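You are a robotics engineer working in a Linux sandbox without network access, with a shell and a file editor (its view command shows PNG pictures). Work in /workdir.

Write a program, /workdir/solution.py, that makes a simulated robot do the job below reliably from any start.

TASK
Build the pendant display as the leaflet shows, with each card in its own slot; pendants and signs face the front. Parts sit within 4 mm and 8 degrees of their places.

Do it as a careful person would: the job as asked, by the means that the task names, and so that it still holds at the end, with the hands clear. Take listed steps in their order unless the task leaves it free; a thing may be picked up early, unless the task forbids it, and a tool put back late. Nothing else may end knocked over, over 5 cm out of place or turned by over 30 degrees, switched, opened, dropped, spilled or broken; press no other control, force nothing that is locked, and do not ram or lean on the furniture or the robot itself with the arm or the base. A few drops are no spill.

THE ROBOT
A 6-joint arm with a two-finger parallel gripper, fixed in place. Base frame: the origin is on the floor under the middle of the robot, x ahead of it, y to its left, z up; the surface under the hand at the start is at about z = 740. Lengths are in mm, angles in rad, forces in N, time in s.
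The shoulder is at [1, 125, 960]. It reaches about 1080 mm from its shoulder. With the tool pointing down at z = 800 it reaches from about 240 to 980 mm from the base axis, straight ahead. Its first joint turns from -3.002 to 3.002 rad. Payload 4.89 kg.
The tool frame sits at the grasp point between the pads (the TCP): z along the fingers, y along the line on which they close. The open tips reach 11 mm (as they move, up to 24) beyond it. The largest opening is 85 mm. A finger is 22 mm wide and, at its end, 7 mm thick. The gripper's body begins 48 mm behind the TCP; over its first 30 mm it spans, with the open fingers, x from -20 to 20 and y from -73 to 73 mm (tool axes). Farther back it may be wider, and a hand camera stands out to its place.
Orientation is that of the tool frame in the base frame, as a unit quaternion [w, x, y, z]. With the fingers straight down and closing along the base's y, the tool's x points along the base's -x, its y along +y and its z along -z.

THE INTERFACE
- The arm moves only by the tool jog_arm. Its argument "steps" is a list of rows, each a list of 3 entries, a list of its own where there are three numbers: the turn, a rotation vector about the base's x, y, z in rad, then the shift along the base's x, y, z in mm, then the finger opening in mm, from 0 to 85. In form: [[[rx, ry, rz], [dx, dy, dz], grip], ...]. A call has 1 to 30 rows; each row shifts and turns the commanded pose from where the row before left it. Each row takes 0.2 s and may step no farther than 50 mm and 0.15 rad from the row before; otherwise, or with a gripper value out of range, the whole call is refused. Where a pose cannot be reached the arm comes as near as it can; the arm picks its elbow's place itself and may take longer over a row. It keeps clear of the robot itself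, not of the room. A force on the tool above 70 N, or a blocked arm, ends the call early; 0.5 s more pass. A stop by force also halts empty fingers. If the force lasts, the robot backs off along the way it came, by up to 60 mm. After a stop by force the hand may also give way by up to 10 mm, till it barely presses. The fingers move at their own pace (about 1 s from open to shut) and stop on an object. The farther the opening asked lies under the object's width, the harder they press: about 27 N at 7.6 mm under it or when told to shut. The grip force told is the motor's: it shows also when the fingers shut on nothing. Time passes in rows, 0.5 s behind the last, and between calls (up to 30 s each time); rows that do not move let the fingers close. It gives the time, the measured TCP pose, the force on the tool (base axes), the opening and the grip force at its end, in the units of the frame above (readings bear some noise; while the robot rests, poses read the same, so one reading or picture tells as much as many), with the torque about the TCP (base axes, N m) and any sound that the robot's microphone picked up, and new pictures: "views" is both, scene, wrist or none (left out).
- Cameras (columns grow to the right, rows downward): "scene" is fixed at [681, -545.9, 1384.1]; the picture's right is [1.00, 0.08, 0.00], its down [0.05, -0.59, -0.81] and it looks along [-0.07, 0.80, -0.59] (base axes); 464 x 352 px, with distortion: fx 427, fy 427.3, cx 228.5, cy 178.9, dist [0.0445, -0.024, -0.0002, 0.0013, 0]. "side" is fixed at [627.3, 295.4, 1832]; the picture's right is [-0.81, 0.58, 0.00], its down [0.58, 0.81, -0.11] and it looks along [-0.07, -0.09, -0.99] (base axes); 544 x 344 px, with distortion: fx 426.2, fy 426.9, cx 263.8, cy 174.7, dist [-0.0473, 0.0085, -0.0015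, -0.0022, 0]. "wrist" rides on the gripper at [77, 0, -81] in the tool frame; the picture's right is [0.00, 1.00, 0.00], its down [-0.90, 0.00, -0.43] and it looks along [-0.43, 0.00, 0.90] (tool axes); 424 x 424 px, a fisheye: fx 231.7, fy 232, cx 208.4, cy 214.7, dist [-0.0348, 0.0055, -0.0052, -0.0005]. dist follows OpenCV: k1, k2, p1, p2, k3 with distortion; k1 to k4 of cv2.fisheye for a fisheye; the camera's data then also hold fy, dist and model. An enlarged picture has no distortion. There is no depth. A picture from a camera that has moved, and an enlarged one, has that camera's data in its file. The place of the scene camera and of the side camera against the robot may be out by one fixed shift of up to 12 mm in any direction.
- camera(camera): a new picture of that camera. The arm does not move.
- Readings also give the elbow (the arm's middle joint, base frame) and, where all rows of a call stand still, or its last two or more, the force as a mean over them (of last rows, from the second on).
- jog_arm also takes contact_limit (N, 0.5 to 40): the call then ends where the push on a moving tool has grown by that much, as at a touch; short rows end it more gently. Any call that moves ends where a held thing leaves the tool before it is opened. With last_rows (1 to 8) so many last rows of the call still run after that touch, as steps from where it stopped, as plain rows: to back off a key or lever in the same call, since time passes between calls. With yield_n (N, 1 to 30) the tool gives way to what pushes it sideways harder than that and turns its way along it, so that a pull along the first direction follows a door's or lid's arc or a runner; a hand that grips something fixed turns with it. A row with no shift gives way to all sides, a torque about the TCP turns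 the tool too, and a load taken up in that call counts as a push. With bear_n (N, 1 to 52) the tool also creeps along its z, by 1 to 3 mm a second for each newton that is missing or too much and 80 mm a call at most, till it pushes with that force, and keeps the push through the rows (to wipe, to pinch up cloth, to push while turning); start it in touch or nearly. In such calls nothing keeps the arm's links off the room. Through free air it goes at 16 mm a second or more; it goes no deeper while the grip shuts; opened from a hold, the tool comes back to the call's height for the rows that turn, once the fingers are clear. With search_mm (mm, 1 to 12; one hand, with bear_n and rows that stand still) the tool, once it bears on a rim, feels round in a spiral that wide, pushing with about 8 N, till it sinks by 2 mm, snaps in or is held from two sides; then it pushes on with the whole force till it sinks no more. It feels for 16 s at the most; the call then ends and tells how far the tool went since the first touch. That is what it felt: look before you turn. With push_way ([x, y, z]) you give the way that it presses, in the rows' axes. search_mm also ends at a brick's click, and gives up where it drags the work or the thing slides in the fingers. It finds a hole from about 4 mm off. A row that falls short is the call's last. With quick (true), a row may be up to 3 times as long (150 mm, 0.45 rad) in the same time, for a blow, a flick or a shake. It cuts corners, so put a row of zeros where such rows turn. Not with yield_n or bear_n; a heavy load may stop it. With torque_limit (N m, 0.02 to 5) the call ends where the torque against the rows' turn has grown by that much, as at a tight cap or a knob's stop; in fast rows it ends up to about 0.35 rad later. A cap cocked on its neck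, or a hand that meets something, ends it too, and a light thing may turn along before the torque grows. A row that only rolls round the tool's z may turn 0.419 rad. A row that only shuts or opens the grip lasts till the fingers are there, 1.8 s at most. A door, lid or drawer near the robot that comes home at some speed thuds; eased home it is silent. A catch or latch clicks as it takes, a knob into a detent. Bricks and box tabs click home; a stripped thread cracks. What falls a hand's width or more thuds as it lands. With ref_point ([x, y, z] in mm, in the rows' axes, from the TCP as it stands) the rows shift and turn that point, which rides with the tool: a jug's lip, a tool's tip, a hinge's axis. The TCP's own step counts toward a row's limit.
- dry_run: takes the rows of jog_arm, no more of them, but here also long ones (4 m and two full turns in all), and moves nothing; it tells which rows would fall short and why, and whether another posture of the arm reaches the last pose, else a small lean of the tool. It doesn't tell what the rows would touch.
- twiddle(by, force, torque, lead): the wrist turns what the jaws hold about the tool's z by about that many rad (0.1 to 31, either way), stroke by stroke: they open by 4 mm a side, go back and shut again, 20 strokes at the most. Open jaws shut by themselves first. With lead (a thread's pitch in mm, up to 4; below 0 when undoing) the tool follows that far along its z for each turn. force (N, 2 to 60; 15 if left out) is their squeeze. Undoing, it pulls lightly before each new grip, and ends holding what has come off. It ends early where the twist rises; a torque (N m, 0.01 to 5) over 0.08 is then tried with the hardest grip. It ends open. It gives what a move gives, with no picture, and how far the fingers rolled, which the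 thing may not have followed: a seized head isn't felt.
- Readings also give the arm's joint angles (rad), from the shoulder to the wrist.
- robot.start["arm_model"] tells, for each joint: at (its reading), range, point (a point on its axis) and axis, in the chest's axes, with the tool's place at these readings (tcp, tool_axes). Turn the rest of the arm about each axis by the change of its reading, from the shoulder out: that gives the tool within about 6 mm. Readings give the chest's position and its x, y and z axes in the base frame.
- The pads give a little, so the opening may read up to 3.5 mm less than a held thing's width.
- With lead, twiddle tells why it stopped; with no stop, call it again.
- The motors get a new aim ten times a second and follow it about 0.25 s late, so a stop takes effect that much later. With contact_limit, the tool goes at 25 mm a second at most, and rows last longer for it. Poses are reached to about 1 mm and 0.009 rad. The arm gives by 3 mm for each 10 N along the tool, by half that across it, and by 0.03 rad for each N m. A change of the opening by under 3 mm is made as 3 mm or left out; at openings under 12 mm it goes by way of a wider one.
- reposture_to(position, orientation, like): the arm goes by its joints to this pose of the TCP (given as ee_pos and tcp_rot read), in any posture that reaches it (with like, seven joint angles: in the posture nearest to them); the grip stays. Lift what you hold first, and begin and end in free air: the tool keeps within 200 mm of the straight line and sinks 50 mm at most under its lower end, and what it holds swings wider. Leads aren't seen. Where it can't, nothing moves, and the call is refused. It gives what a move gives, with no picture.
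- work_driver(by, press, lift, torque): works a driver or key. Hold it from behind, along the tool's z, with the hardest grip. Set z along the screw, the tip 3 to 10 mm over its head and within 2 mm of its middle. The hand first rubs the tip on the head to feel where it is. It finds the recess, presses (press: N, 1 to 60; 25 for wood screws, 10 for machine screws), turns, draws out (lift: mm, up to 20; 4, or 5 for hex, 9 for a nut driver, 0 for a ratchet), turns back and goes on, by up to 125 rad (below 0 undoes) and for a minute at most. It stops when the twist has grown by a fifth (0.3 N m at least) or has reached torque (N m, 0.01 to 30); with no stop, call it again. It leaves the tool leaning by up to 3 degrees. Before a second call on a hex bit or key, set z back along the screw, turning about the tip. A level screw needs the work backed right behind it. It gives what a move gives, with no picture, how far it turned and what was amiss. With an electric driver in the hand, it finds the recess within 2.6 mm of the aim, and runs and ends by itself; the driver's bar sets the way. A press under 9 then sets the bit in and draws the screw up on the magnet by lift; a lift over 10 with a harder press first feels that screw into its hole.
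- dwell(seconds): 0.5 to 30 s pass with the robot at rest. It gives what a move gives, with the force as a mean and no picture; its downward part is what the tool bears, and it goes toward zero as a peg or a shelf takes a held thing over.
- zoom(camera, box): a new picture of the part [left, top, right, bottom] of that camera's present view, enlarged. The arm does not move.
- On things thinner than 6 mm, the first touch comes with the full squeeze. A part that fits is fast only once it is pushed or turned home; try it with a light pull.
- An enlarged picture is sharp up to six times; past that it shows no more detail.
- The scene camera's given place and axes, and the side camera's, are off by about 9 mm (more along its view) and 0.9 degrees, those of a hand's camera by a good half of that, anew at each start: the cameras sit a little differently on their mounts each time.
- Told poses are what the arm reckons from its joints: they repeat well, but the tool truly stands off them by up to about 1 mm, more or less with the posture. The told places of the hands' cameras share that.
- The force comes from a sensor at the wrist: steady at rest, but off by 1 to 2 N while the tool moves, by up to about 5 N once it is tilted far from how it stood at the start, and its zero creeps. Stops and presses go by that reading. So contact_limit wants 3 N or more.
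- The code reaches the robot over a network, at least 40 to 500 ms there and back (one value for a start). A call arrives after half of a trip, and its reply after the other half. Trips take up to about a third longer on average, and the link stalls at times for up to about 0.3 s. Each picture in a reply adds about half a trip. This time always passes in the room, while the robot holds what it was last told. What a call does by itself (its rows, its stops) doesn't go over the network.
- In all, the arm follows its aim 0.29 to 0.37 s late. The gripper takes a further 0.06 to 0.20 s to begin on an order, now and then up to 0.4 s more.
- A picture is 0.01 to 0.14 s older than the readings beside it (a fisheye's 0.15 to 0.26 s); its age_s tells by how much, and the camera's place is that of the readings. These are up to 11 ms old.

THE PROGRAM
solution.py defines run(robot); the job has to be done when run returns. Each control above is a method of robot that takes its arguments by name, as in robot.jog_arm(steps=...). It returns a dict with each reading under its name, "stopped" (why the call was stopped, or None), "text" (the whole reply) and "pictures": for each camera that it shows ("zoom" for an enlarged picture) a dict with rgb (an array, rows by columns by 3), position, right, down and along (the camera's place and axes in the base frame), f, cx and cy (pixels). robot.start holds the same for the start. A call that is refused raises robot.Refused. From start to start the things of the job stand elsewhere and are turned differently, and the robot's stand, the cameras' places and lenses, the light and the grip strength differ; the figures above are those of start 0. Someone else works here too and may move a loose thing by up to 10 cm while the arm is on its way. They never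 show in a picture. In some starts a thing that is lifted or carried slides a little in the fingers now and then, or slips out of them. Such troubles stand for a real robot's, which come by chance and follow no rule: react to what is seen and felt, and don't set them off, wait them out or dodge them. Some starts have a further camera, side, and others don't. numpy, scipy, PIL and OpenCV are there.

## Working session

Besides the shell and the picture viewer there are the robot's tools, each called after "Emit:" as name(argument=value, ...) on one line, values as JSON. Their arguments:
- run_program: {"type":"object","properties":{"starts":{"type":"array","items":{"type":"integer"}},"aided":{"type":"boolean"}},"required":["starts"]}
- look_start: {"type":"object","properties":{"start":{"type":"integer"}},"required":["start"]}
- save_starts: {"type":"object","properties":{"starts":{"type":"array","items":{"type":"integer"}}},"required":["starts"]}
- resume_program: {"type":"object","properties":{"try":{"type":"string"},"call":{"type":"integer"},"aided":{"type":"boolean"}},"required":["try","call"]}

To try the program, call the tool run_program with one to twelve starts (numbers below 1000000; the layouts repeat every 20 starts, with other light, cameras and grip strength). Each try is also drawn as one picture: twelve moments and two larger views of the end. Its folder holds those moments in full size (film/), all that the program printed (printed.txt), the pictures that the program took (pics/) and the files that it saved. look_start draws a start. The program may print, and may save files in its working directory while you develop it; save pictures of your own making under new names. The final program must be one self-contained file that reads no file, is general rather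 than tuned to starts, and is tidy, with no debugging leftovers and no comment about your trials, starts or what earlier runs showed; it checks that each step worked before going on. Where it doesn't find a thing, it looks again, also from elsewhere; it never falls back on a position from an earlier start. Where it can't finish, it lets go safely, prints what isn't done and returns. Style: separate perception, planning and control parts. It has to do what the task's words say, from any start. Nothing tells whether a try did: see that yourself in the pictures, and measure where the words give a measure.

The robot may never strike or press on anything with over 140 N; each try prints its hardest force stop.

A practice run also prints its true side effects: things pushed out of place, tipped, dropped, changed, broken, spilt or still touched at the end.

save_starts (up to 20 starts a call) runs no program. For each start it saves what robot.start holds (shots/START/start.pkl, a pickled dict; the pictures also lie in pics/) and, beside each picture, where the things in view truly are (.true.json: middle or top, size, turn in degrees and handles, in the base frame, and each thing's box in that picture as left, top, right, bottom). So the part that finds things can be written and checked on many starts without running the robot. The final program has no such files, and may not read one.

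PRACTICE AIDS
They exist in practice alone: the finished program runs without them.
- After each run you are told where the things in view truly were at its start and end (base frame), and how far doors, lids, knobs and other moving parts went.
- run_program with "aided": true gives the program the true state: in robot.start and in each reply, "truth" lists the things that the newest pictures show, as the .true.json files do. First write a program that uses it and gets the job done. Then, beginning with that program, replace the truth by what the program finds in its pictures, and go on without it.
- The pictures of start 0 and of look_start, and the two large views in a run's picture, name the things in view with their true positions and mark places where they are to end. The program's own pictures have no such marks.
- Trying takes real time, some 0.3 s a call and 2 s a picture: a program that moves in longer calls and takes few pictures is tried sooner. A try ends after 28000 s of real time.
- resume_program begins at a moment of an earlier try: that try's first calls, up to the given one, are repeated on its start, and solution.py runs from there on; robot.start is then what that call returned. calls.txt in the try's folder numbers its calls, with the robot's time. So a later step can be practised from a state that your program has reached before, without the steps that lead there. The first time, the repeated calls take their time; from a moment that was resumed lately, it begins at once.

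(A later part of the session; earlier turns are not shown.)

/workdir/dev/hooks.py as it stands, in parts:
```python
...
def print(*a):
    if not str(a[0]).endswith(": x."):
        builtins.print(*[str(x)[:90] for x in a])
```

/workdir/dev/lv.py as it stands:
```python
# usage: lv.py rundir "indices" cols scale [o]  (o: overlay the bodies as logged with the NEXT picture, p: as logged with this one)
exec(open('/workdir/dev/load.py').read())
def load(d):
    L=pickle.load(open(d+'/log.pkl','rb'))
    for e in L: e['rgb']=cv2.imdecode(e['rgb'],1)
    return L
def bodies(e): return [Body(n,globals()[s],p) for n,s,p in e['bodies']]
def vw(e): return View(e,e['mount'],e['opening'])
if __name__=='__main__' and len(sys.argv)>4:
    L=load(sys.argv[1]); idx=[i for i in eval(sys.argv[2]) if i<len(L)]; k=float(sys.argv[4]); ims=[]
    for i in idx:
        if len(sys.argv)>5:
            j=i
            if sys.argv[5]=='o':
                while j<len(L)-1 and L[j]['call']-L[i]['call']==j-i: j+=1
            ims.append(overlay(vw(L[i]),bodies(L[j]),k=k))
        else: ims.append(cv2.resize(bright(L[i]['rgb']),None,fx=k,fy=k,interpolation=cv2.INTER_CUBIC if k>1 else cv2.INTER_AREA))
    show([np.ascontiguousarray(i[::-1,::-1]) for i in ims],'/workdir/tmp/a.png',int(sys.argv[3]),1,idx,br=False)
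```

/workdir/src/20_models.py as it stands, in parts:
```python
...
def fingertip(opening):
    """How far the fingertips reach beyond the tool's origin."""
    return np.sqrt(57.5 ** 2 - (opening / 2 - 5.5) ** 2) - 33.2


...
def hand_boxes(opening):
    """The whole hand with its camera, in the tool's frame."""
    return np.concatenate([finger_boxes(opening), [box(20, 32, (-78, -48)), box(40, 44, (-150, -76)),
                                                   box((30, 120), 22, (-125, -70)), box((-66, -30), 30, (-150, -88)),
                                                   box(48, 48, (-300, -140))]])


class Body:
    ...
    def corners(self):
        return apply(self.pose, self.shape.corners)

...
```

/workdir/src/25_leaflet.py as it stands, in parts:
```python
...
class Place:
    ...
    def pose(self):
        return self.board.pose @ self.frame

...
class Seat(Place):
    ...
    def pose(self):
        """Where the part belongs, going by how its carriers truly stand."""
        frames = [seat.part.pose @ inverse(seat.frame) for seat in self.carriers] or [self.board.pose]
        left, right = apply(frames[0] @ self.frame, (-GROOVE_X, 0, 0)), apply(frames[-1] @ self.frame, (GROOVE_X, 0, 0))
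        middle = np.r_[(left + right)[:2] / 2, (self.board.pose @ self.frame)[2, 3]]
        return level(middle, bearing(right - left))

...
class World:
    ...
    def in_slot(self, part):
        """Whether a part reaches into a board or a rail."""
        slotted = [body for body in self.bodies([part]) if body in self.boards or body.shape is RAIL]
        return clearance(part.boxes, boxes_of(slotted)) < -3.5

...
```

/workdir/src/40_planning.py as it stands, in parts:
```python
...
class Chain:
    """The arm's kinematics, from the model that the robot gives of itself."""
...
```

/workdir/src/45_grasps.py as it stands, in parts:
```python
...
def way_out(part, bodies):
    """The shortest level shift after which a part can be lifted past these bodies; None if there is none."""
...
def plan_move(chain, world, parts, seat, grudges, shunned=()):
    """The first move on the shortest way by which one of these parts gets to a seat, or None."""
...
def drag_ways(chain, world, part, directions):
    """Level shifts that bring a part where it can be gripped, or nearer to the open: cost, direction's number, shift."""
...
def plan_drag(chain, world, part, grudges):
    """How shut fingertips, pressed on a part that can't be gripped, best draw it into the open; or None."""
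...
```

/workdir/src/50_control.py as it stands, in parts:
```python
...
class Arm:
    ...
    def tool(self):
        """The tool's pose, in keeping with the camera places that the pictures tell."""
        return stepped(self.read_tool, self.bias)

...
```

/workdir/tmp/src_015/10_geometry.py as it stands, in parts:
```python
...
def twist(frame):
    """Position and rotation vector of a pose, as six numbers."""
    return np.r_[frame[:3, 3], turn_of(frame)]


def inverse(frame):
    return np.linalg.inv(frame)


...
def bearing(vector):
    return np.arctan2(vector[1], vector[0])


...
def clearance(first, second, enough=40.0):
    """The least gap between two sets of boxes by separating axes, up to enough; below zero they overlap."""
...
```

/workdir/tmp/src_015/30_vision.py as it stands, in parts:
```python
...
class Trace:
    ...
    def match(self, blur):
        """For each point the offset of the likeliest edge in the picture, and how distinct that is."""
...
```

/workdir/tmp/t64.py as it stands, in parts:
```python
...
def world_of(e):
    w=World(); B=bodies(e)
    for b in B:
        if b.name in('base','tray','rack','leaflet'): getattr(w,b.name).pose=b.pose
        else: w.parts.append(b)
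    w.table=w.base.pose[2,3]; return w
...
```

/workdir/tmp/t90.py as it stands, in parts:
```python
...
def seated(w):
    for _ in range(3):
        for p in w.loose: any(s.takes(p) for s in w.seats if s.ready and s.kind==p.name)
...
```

View /workdir/tmp/a.png

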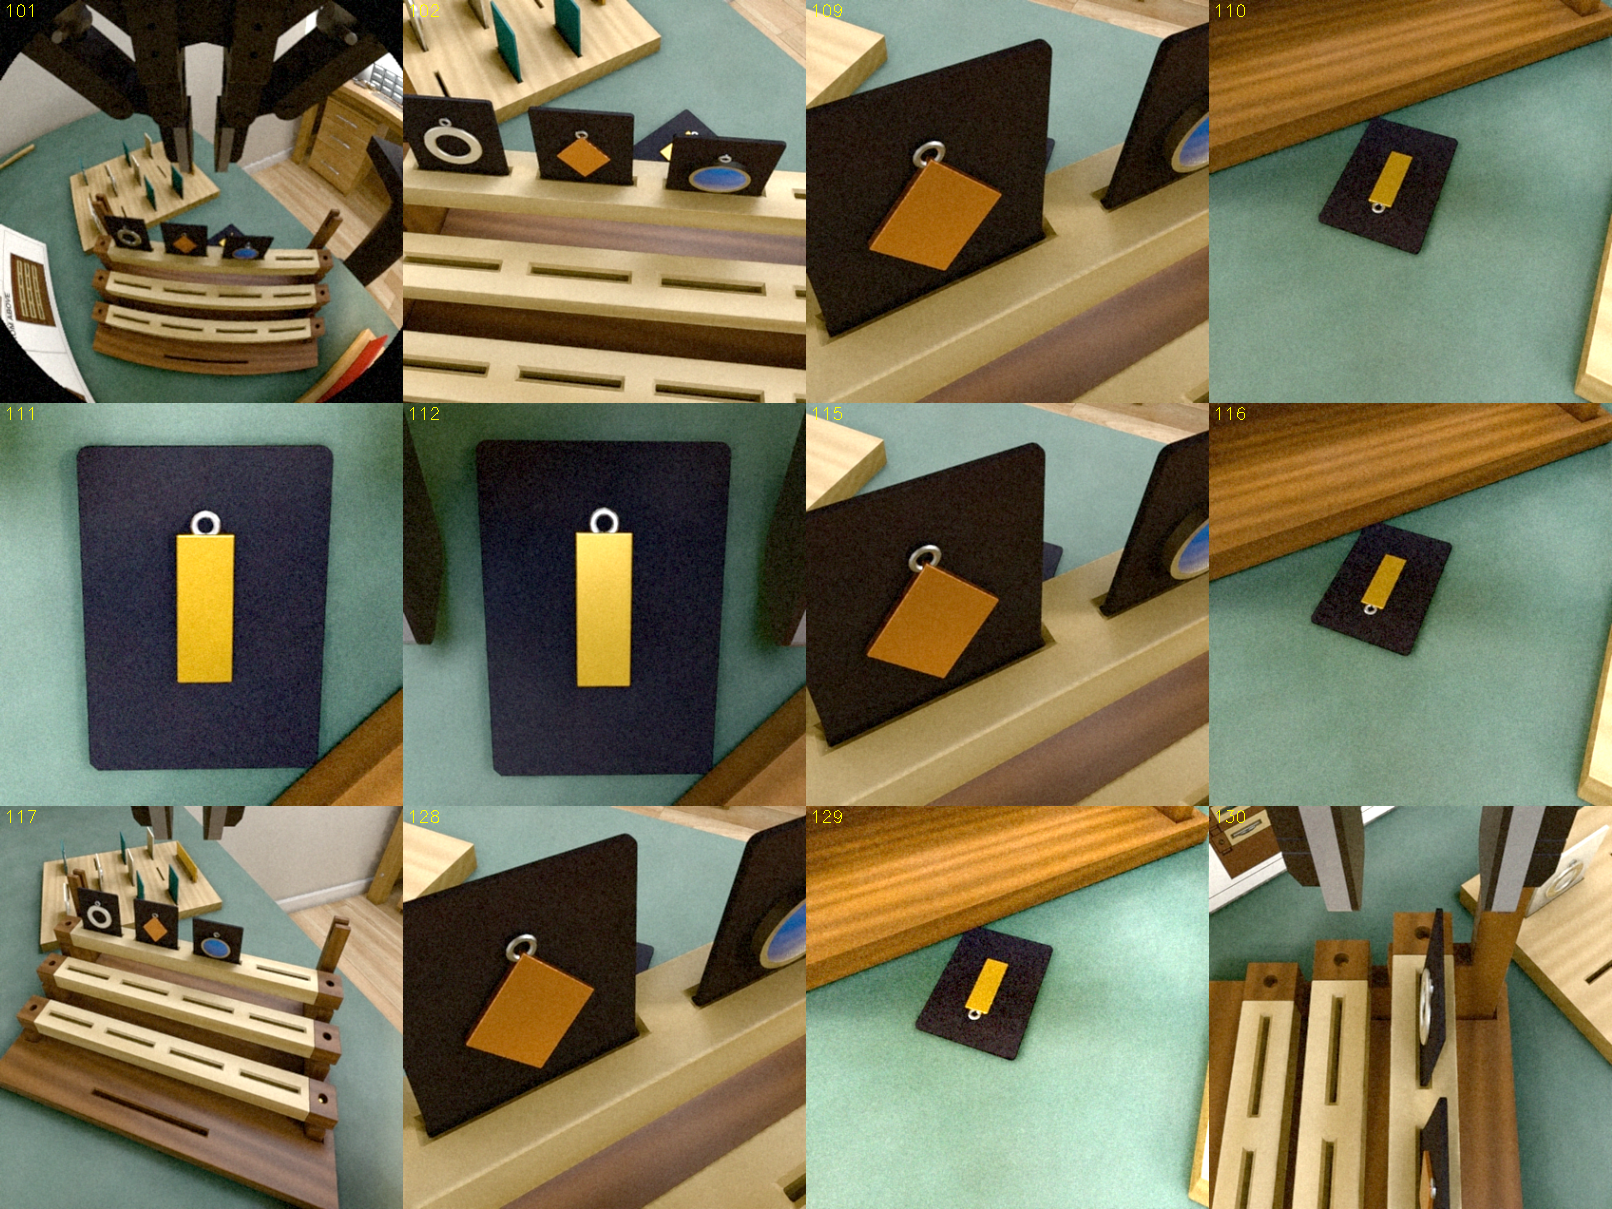

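```bash
cd /workdir; cat > tmp/t93.py <<'EOF'
exec(open('/workdir/tmp/t90.py').read().split("if __name__=='__main__':\n  for d in sys.argv[1:]:\n    L=pickle")[0])
def near(tool,opening,w,skip):
    H=tool@hand_boxes(opening); out=[]
    for i,h in enumerate(H):
        for b in w.bodies():
            if b.name==skip: continue
            g=clearance(h[None],b.boxes)
            if g<8: out.append((round(float(g),1),i,b.name))
    print(sorted(out)[:8])
if __name__=='__main__':
    L=pickle.load(open('runs/024_start50/log.pkl','rb'))
    e=dict(L[112]); e['rgb']=cv2.imdecode(e['rgb'],1); w=world_of(e); v=vw(e); t=v.tool
    print(twist(t), twist(inverse(w.base.pose)@t), (inverse(w.base.pose)@t)[:3,:3])
    near(t,56,w,'black bar card'); t2=t.copy(); t2[2,3]=762.9; near(t2,56,w,'black bar card'); t2[2,3]=758; near(t2,56,w,'black bar card')
    t=pose([591.183,229.543,767.295],[1.061,2.957,0]); print((inverse(w.base.pose)@t)); near(t,0,w,'black bar card')
    print(w.table, fingertip(56), fingertip(0), fingertip(44))
    for b in w.parts:
        if 'black' in b.name: print(b.name, twist(inverse(w.base.pose)@b.pose))
EOF
python3 tmp/t93.py; python3 dev/lv.py runs/024_start50 "[113,114,131,132]" 4 0.95
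```

```text
[582.26  210.925 766.991  -2.34   -1.127  -0.975] [ 32.899 135.372  27.43    0.88   -2.207   0.409] [[-0.512 -0.696 -0.503]
 [-0.47   0.717 -0.515]
 [ 0.719 -0.027 -0.694]]
[]
[]
[]
[[  0.677  -0.736   0.     21.489]
 [ -0.736  -0.677  -0.    118.165]
 [  0.     -0.     -1.     27.734]
 [  0.      0.      0.      1.   ]]
[(3.7, 14, 'rail'), (7.3, 14, 'black round card')]
739.559917033933 19.715026221291808 24.036352085016738 21.88175741568164
black diamond card [-30.277  41.001  80.     -0.     -0.     -0.   ]
black bar card [-3.203 99.281  2.595 -1.504  0.616 -0.64 ]
black round card [29.723 41.001 80.    -0.    -0.    -0.   ]
black ring card [-90.277  41.001  80.     -0.     -0.     -0.   ]
```

```bash
cd /workdir; awk -F'[][|]' '$2>420' runs/024_start52/notes.txt | grep -E "MOVE|DRAG|drag|TROUBLE|FAILED|hunt|examine|SEATED name|grip|touch|pick|STOP|down|miss" | cut -c1-170 | sed -n 1,60p
```

```text
[421|140] miss 0.88 [ 0.056 -0.916  0.179 -0.004  0.001 -0.002]
[423|140] STOP stopped in row 30: the force on the tool changed by as muc [0.2 0.1 0. ]
[423|140] down (0, 0) True [ 0.508 -0.315  0.478 -0.005 -0.001 -0.002] 0.5 [0.2 0.1 0. ]
[427|141] MOVE nameplate nameplate 1.1 Seat [  0. -68.   8.   0.   0.   0.] [-0.     0.    48.161  0.     3.142  0.   ] 3.0 0.16
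[430|142] pick nameplate [ 0.432 -0.187 -0.159 -0.007  0.    -0.   ]
[432|143] pick nameplate [-0.061  0.051  0.59   0.007 -0.    -0.   ]
[434|143] grip 2.9 [ 0.6 -0.2 -0.3]
[436|143] STOP stopped in row 25: the held thing left the tool; the comma [ 0.2 -0.2 -0.4]
[436|143] TROUBLE the part slipped out of the fingers
[450|151] hunt [((1.79), [517.0, 386.0, 755.0]), ((1.76), [506.0, 375.0, 755.0]), ((1.7), [529.0, 376.0, 775.0])]
[456|153] examine nameplate [(0.6)] [ 0.214  2.706 -1.458 -0.111 -0.019 -0.071]
[456|153] MOVE nameplate nameplate 19.7 Place [  16.    -103.      54.      -2.221    0.       2.221] [-16.499 -23.577  16.     -1.482   0.614  -0.614] 32.0 0.0
[461|154] pick nameplate [-6.781  0.041 -2.508  0.    -0.016  0.   ]
[463|155] pick nameplate [-0.868 -0.221 -0.294  0.    -0.004  0.   ]
[466|155] grip 0.0 [-0.4  3.1  9.9]
[466|155] TROUBLE the nameplate is not between the fingers
[478|159] examine nameplate [(0.55)] [-0.808 -2.094 -3.135  0.195  0.036  0.047]
[478|159] MOVE nameplate nameplate 23.6 Place [ -16.    -103.      54.       2.221   -0.       2.221] [ 41.667 -25.007  16.      0.516  -1.927  -1.927] 32.0 0.0
[482|160] pick nameplate [-2.413 -0.548  0.114  0.    -0.054  0.   ]
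[484|161] pick nameplate [-1.346  0.296  0.646 -0.    -0.003 -0.   ]
[486|161] STOP stopped in row 4: the force on the tool changed by as much [ 0.7  0.6 -0.7]
[486|161] touch 799.4785752721833 799.3828364982118 [ 0.7  0.6 -0.7]
[488|161] grip 0.0 [ 0.9  0.9 -1. ]
[488|161] TROUBLE the nameplate is not between the fingers
[500|165] examine nameplate [(0.57)] [2.096 4.483 0.106 0.041 0.043 0.025]
[500|165] MOVE nameplate nameplate 25.7 Place [ -61.    -103.      54.       2.221   -0.       2.221] [ 41.667 -25.007  16.     -1.532  -0.41    0.41 ] 32.0 0.0
[503|166] pick nameplate [-5.242 -0.091 -0.948  0.    -0.035  0.001]
[505|167] TROUBLE the nameplate is not where it was
[516|171] examine nameplate [(0.43)] [ 0.553 -3.986 -1.554 -0.027  0.057 -0.028]
[529|179] hunt [((2.45), [524.0, 368.0, 759.0]), ((2.43), [524.0, 368.0, 759.0]), ((2.39), [524.0, 368.0, 759.0])]
[534|181] examine nameplate [(0.92)] [ 0.152 -0.665  0.353 -0.008 -0.002  0.003]
[534|181] DRAG nameplate -9.654302659534896 [523.602 368.678 785.796   1.194   2.906  -0.   ] [-56.871  56.264   0.   ]
[538|181] STOP stopped in row 14: the force on the tool changed by as muc [-0.2 -0.2  1. ]
[539|181] drag [-0.3 -0.2  2.8] [-0.024  0.611  0.31   0.     0.001  0.006]
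[540|181] dragged [ 0.2 -0.4  0. ] [79.521  1.533  1.31   0.     0.001  0.004]
[546|183] examine nameplate [(0.22)] [-0.204 -3.226 -2.059  0.033 -0.005 -0.013]
[559|191] hunt [((2.27), [501.0, 393.0, 751.0]), ((2.15), [501.0, 393.0, 751.0]), ((2.13), [501.0, 393.0, 751.0])]
[564|193] examine nameplate [(0.89)] [-0.178  1.529  0.166 -0.059 -0.     0.   ]
[564|193] FAILED nameplate there is no room to grip the nameplate
[572|197] FAILED nameplate there is no room to grip the nameplate
[580|201] FAILED nameplate there is no room to grip the nameplate
```

View /workdir/tmp/a.png

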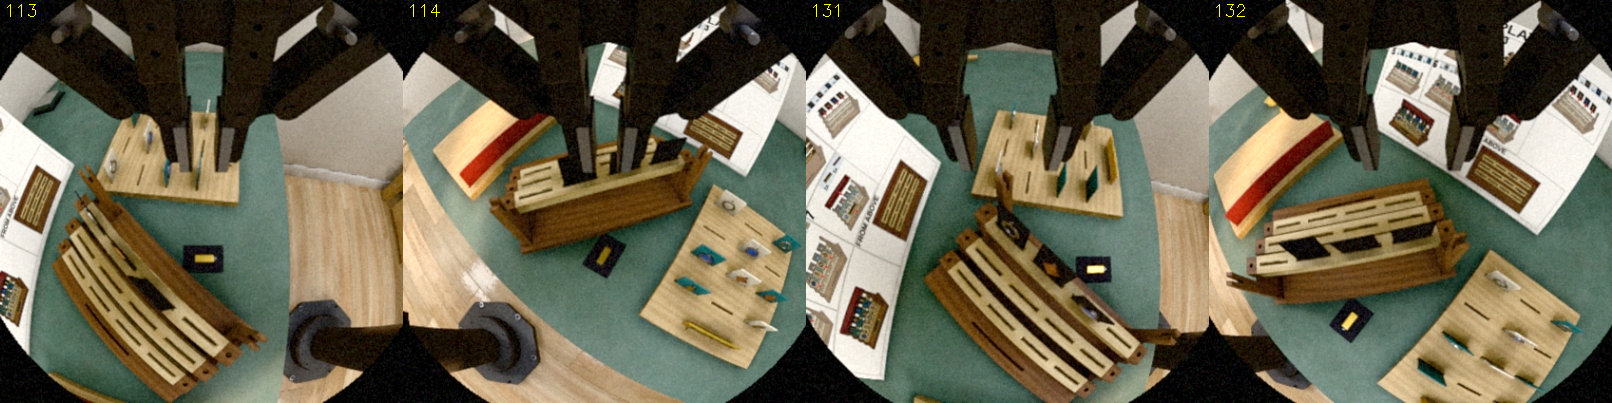

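```bash
cd /workdir; python3 dev/lv.py runs/024_start52 "[152,153,154,155,158,159,160,161,180,181,192,193]" 4 0.95 o; cp tmp/a.png tmp/b.png
```

```text
(no output)
```

View /workdir/tmp/b.png

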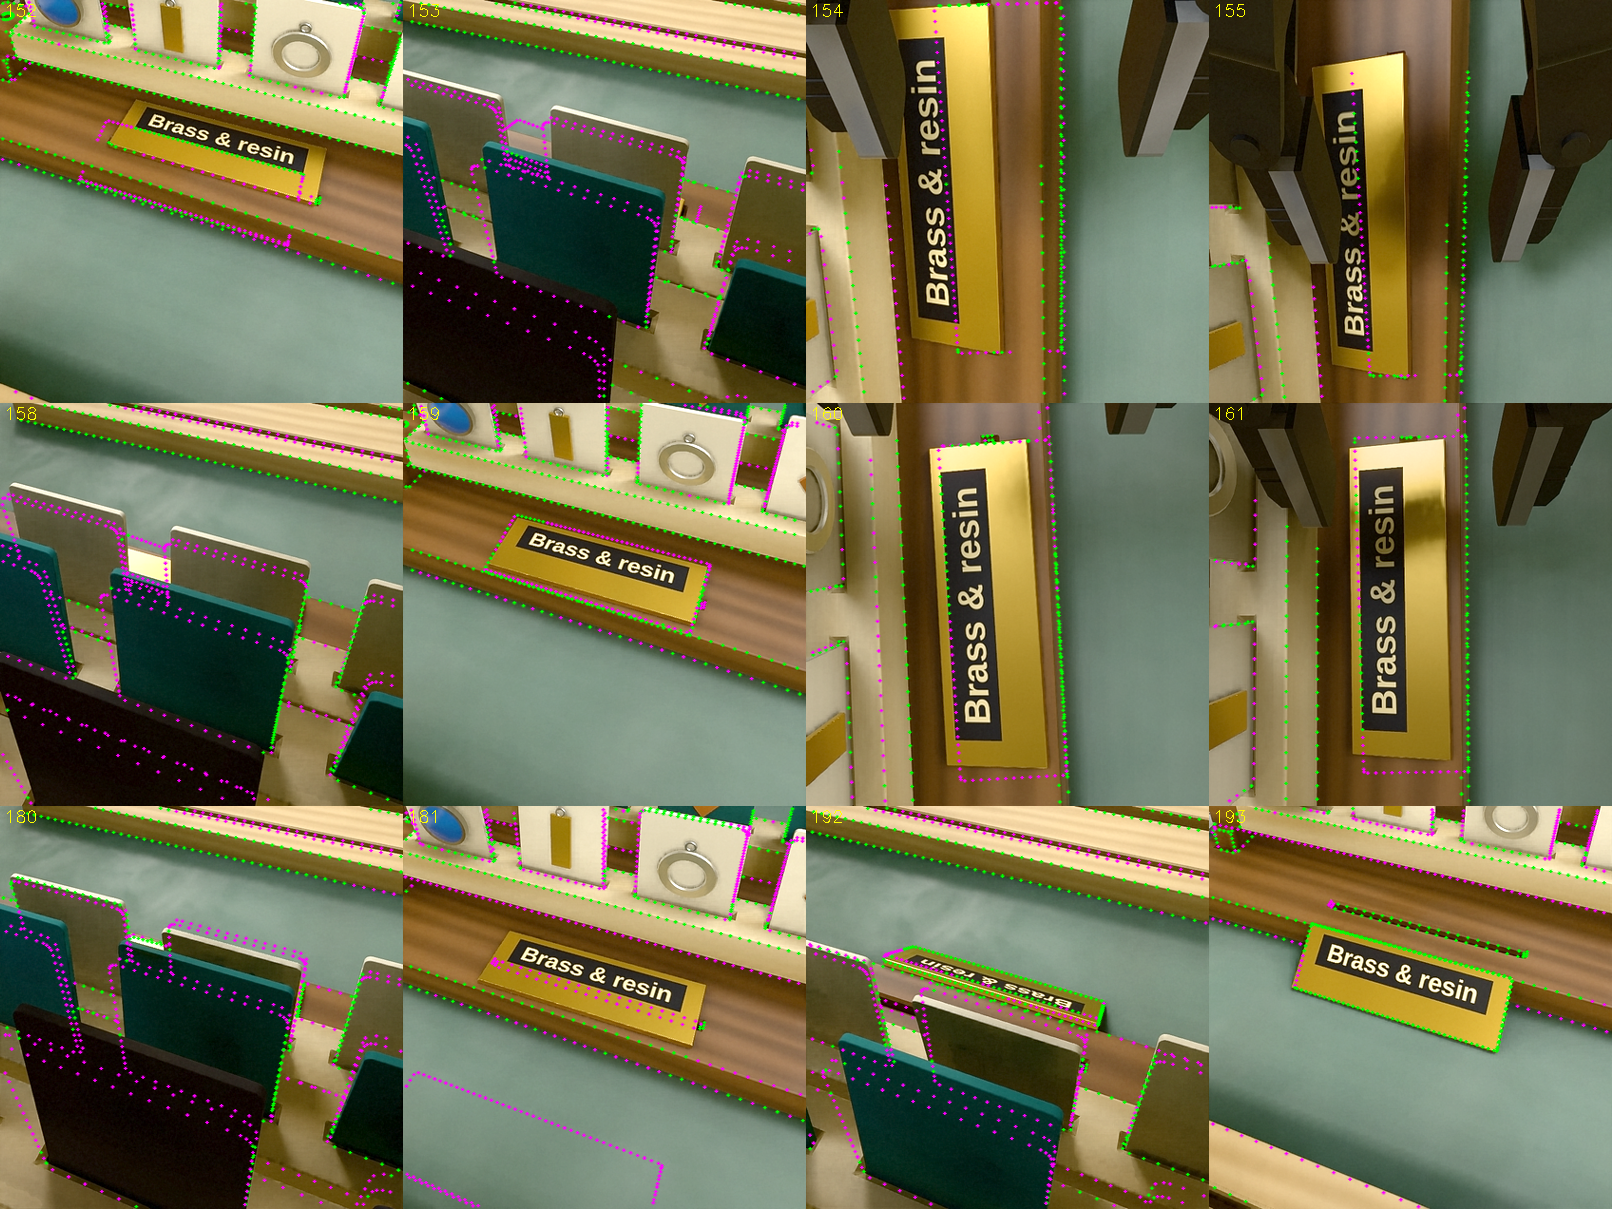

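```bash
cd /workdir; cat > tmp/t94.py <<'EOF'
exec(open('/workdir/tmp/t93.py').read().split("if __name__=='__main__':\n    L=pickle")[0])
def note(*a): pass
def state(d,i,name):
    L=pickle.load(open(d+'/log.pkl','rb')); w=world_of(L[i]); p=[p for p in w.parts if p.name==name][0]
    keep=p.pose; p.pose=None; seated(w); p.pose=keep
    chain=Chain(pickle.load(open('shots/%d/start.pkl'%(int(d.split('start')[1])%20),'rb')))
    return w,p,chain,[s for s in w.seats if s.kind==name and not s.part][0]
if __name__=='__main__':
  for d,i,name in (('runs/024_start50',130,'black bar card'),('runs/024_start52',194,'nameplate')):
    w,p,chain,seat=state(d,i,name); print(name,twist(inverse(w.base.pose)@p.pose),p.pose[2,:3],p.corners[:,2].min()-w.table,clearance(p.boxes,w.base.boxes),'in_slot',w.in_slot(p))
    G=collections.Counter(); t=time.time(); m=plan_move(chain,w,[p],seat,G); print('move',m and m.cost,time.time()-t)
    print('way_out',way_out(p,w.bodies([p])))
    t=time.time(); g=plan_drag(chain,w,p,G); print('drag',g and (g.cost,g.way),time.time()-t)
    half=p.shape.half; top=np.abs(p.pose[2,:3]).argmax(); along=max({0,1,2}-{top},key=lambda a:half[a]); print(top,along)
    directions=bearing(p.pose[:3,along])+np.arange(8)*np.pi/4
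    print([(round(c,1),n,np.linalg.norm(x).round()) for c,n,x in drag_ways(chain,w,p,directions)])
EOF
python3 tmp/t94.py
```

```text
black bar card [-1.032 97.655  2.979 -1.499  0.64  -0.661] [ 0.023 -1.    -0.02 ] 0.25555924443017375 -3.598440400978447 in_slot True
move None 0.31601428985595703
way_out None
drag (np.float64(-6.445382339182435), array([  2.882, -29.861,   0.   ])) 2.307577133178711
1 2
[(np.float64(-2.1), 0, np.float64(30.0)), (np.float64(-5.2), 0, np.float64(55.0)), (np.float64(-3.9), 0, np.float64(80.0)), (np.float64(-2.4), 0, np.float64(110.0)), (np.float64(-6.4), 1, np.float64(30.0)), (np.float64(-5.2), 1, np.float64(55.0)), (np.float64(3.3), 1, np.float64(80.0)), (np.float64(-3.1), 2, np.float64(30.0)), (np.float64(0.1), 2, np.float64(55.0)), (np.float64(1.5), 3, np.float64(30.0)), (np.float64(2.7), 3, np.float64(55.0))]
nameplate [  -2.124 -109.311   -1.97    -0.802   -0.001   -0.001] [ 0.001 -0.719  0.695] -3.1034307453720658 0.9591122804010013 in_slot False
move None 2.7701165676116943
way_out [0. 0. 0.]
drag None 32.54460382461548
1 0
[]
```

```bash
cd /workdir; cat > tmp/t95.py <<'EOF'
import re,glob,collections
R=collections.defaultdict(lambda:[0,0]); 
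for f in sorted(glob.glob('runs/0[12]*/notes.txt')):
    if int(f[5:8])<13 or '021_start12' in f: continue
    L=open(f).read().split('\n')
    for j,l in enumerate(L):
        m=re.match(r'\[\d+\|(\d+)\] examine (.*?) \[\(?(\d\.\d+)',l)
        if not m: continue
        fit=float(m[3]); kind=m[2].split()[-1]
        if fit<0.55: continue
        out=None
        for x in L[j+1:j+40]:
            if ' examine ' in x: break
            if 'TROUBLE' in x and ('not between' in x or 'not where' in x or 'fingers met' in x or 'not under' in x): out=0; break
            if ' held ' in x or ' dragged ' in x: out=1; break
        if out is None: continue
        R[kind,min(int(fit*20)/20,0.8)][out]+=1
        if fit<0.7: print(f[5:-10],m[1],m[2],fit,out)
for k in sorted(R): print(k,'bad/good',R[k])
EOF
python3 tmp/t95.py
```

```text
014_start15 136 rail 0.69 1
014_start15 170 rail 0.68 1
015_start15 139 black ring card 0.63 1
015_start15 170 black diamond card 0.66 0
015_start15 176 black diamond card 0.65 1
015_start15 212 black bar card 0.57 1
015_start2 162 black bar card 0.64 1
015_start2 227 teal ring card 0.64 0
015_start2 230 teal ring card 0.64 0
015_start2 233 teal ring card 0.62 0
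015_start2 236 teal ring card 0.64 0
015_start2 240 teal ring card 0.63 0
015_start2 243 teal ring card 0.64 0
015_start2 247 teal ring card 0.59 0
015_start2 250 teal ring card 0.64 0
015_start2 254 teal ring card 0.59 0
015_start2 257 teal ring card 0.63 0
015_start2 269 teal ring card 0.66 0
015_start2 272 teal ring card 0.56 0
015_start2 276 teal ring card 0.63 0
016_start15 258 black bar card 0.62 1
016_start2 528 white diamond card 0.69 1
016_start5 146 black diamond card 0.63 0
016_start5 156 black diamond card 0.65 1
016_start5 431 white ring card 0.68 1
016_start5 552 nameplate 0.62 1
016_start5 560 nameplate 0.6 1
017_start28 85 black diamond card 0.66 1
017_start34 65 rail 0.58 1
017_start34 83 rail 0.56 0
017_start34 88 rail 0.56 0
017_start39 45 side 0.69 1
018_start21 147 nameplate 0.55 1
018_start24 87 black bar card 0.69 1
018_start26 99 black diamond card 0.69 1
018_start29 32 side 0.69 1
019_start30 60 rail 0.65 0
019_start30 84 rail 0.66 1
019_start30 135 black ring card 0.64 1
019_start30 153 black ring card 0.67 1
019_start30 231 black ring card 0.58 0
019_start30 309 black ring card 0.68 1
019_start30 398 black ring card 0.66 0
019_start30 496 black diamond card 0.69 1
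019_start30 604 black diamond card 0.63 1
019_start30 877 black round card 0.69 0
019_start30 891 rail 0.68 0
019_start30 901 rail 0.68 0
019_start30 909 rail 0.64 0
019_start30 915 rail 0.63 0
019_start30 920 rail 0.67 0
019_start30 925 rail 0.64 0
019_start30 933 rail 0.68 0
019_start30 939 rail 0.67 0
019_start30 1001 black round card 0.69 1
024_start48 25 side 0.61 1
024_start48 133 white round card 0.68 1
024_start50 171 black ring card 0.69 1
024_start52 153 nameplate 0.6 0
024_start52 159 nameplate 0.55 0
024_start52 165 nameplate 0.57 0
024_start55 55 rail 0.68 1
('card', 0.55) bad/good [4, 1]
('card', 0.6) bad/good [10, 5]
('card', 0.65) bad/good [4, 13]
('card', 0.7) bad/good [4, 24]
('card', 0.75) bad/good [10, 51]
('card', 0.8) bad/good [70, 228]
('header', 0.7) bad/good [0, 2]
('header', 0.75) bad/good [0, 1]
('header', 0.8) bad/good [0, 4]
('nameplate', 0.55) bad/good [2, 1]
('nameplate', 0.6) bad/good [1, 2]
('nameplate', 0.7) bad/good [0, 4]
('nameplate', 0.75) bad/good [0, 7]
('nameplate', 0.8) bad/good [0, 13]
('rail', 0.55) bad/good [2, 1]
('rail', 0.6) bad/good [3, 0]
('rail', 0.65) bad/good [6, 4]
('rail', 0.7) bad/good [0, 6]
('rail', 0.75) bad/good [0, 3]
('rail', 0.8) bad/good [7, 55]
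('side', 0.6) bad/good [0, 1]
('side', 0.65) bad/good [0, 2]
('side', 0.7) bad/good [0, 3]
('side', 0.75) bad/good [0, 4]
('side', 0.8) bad/good [0, 7]
```

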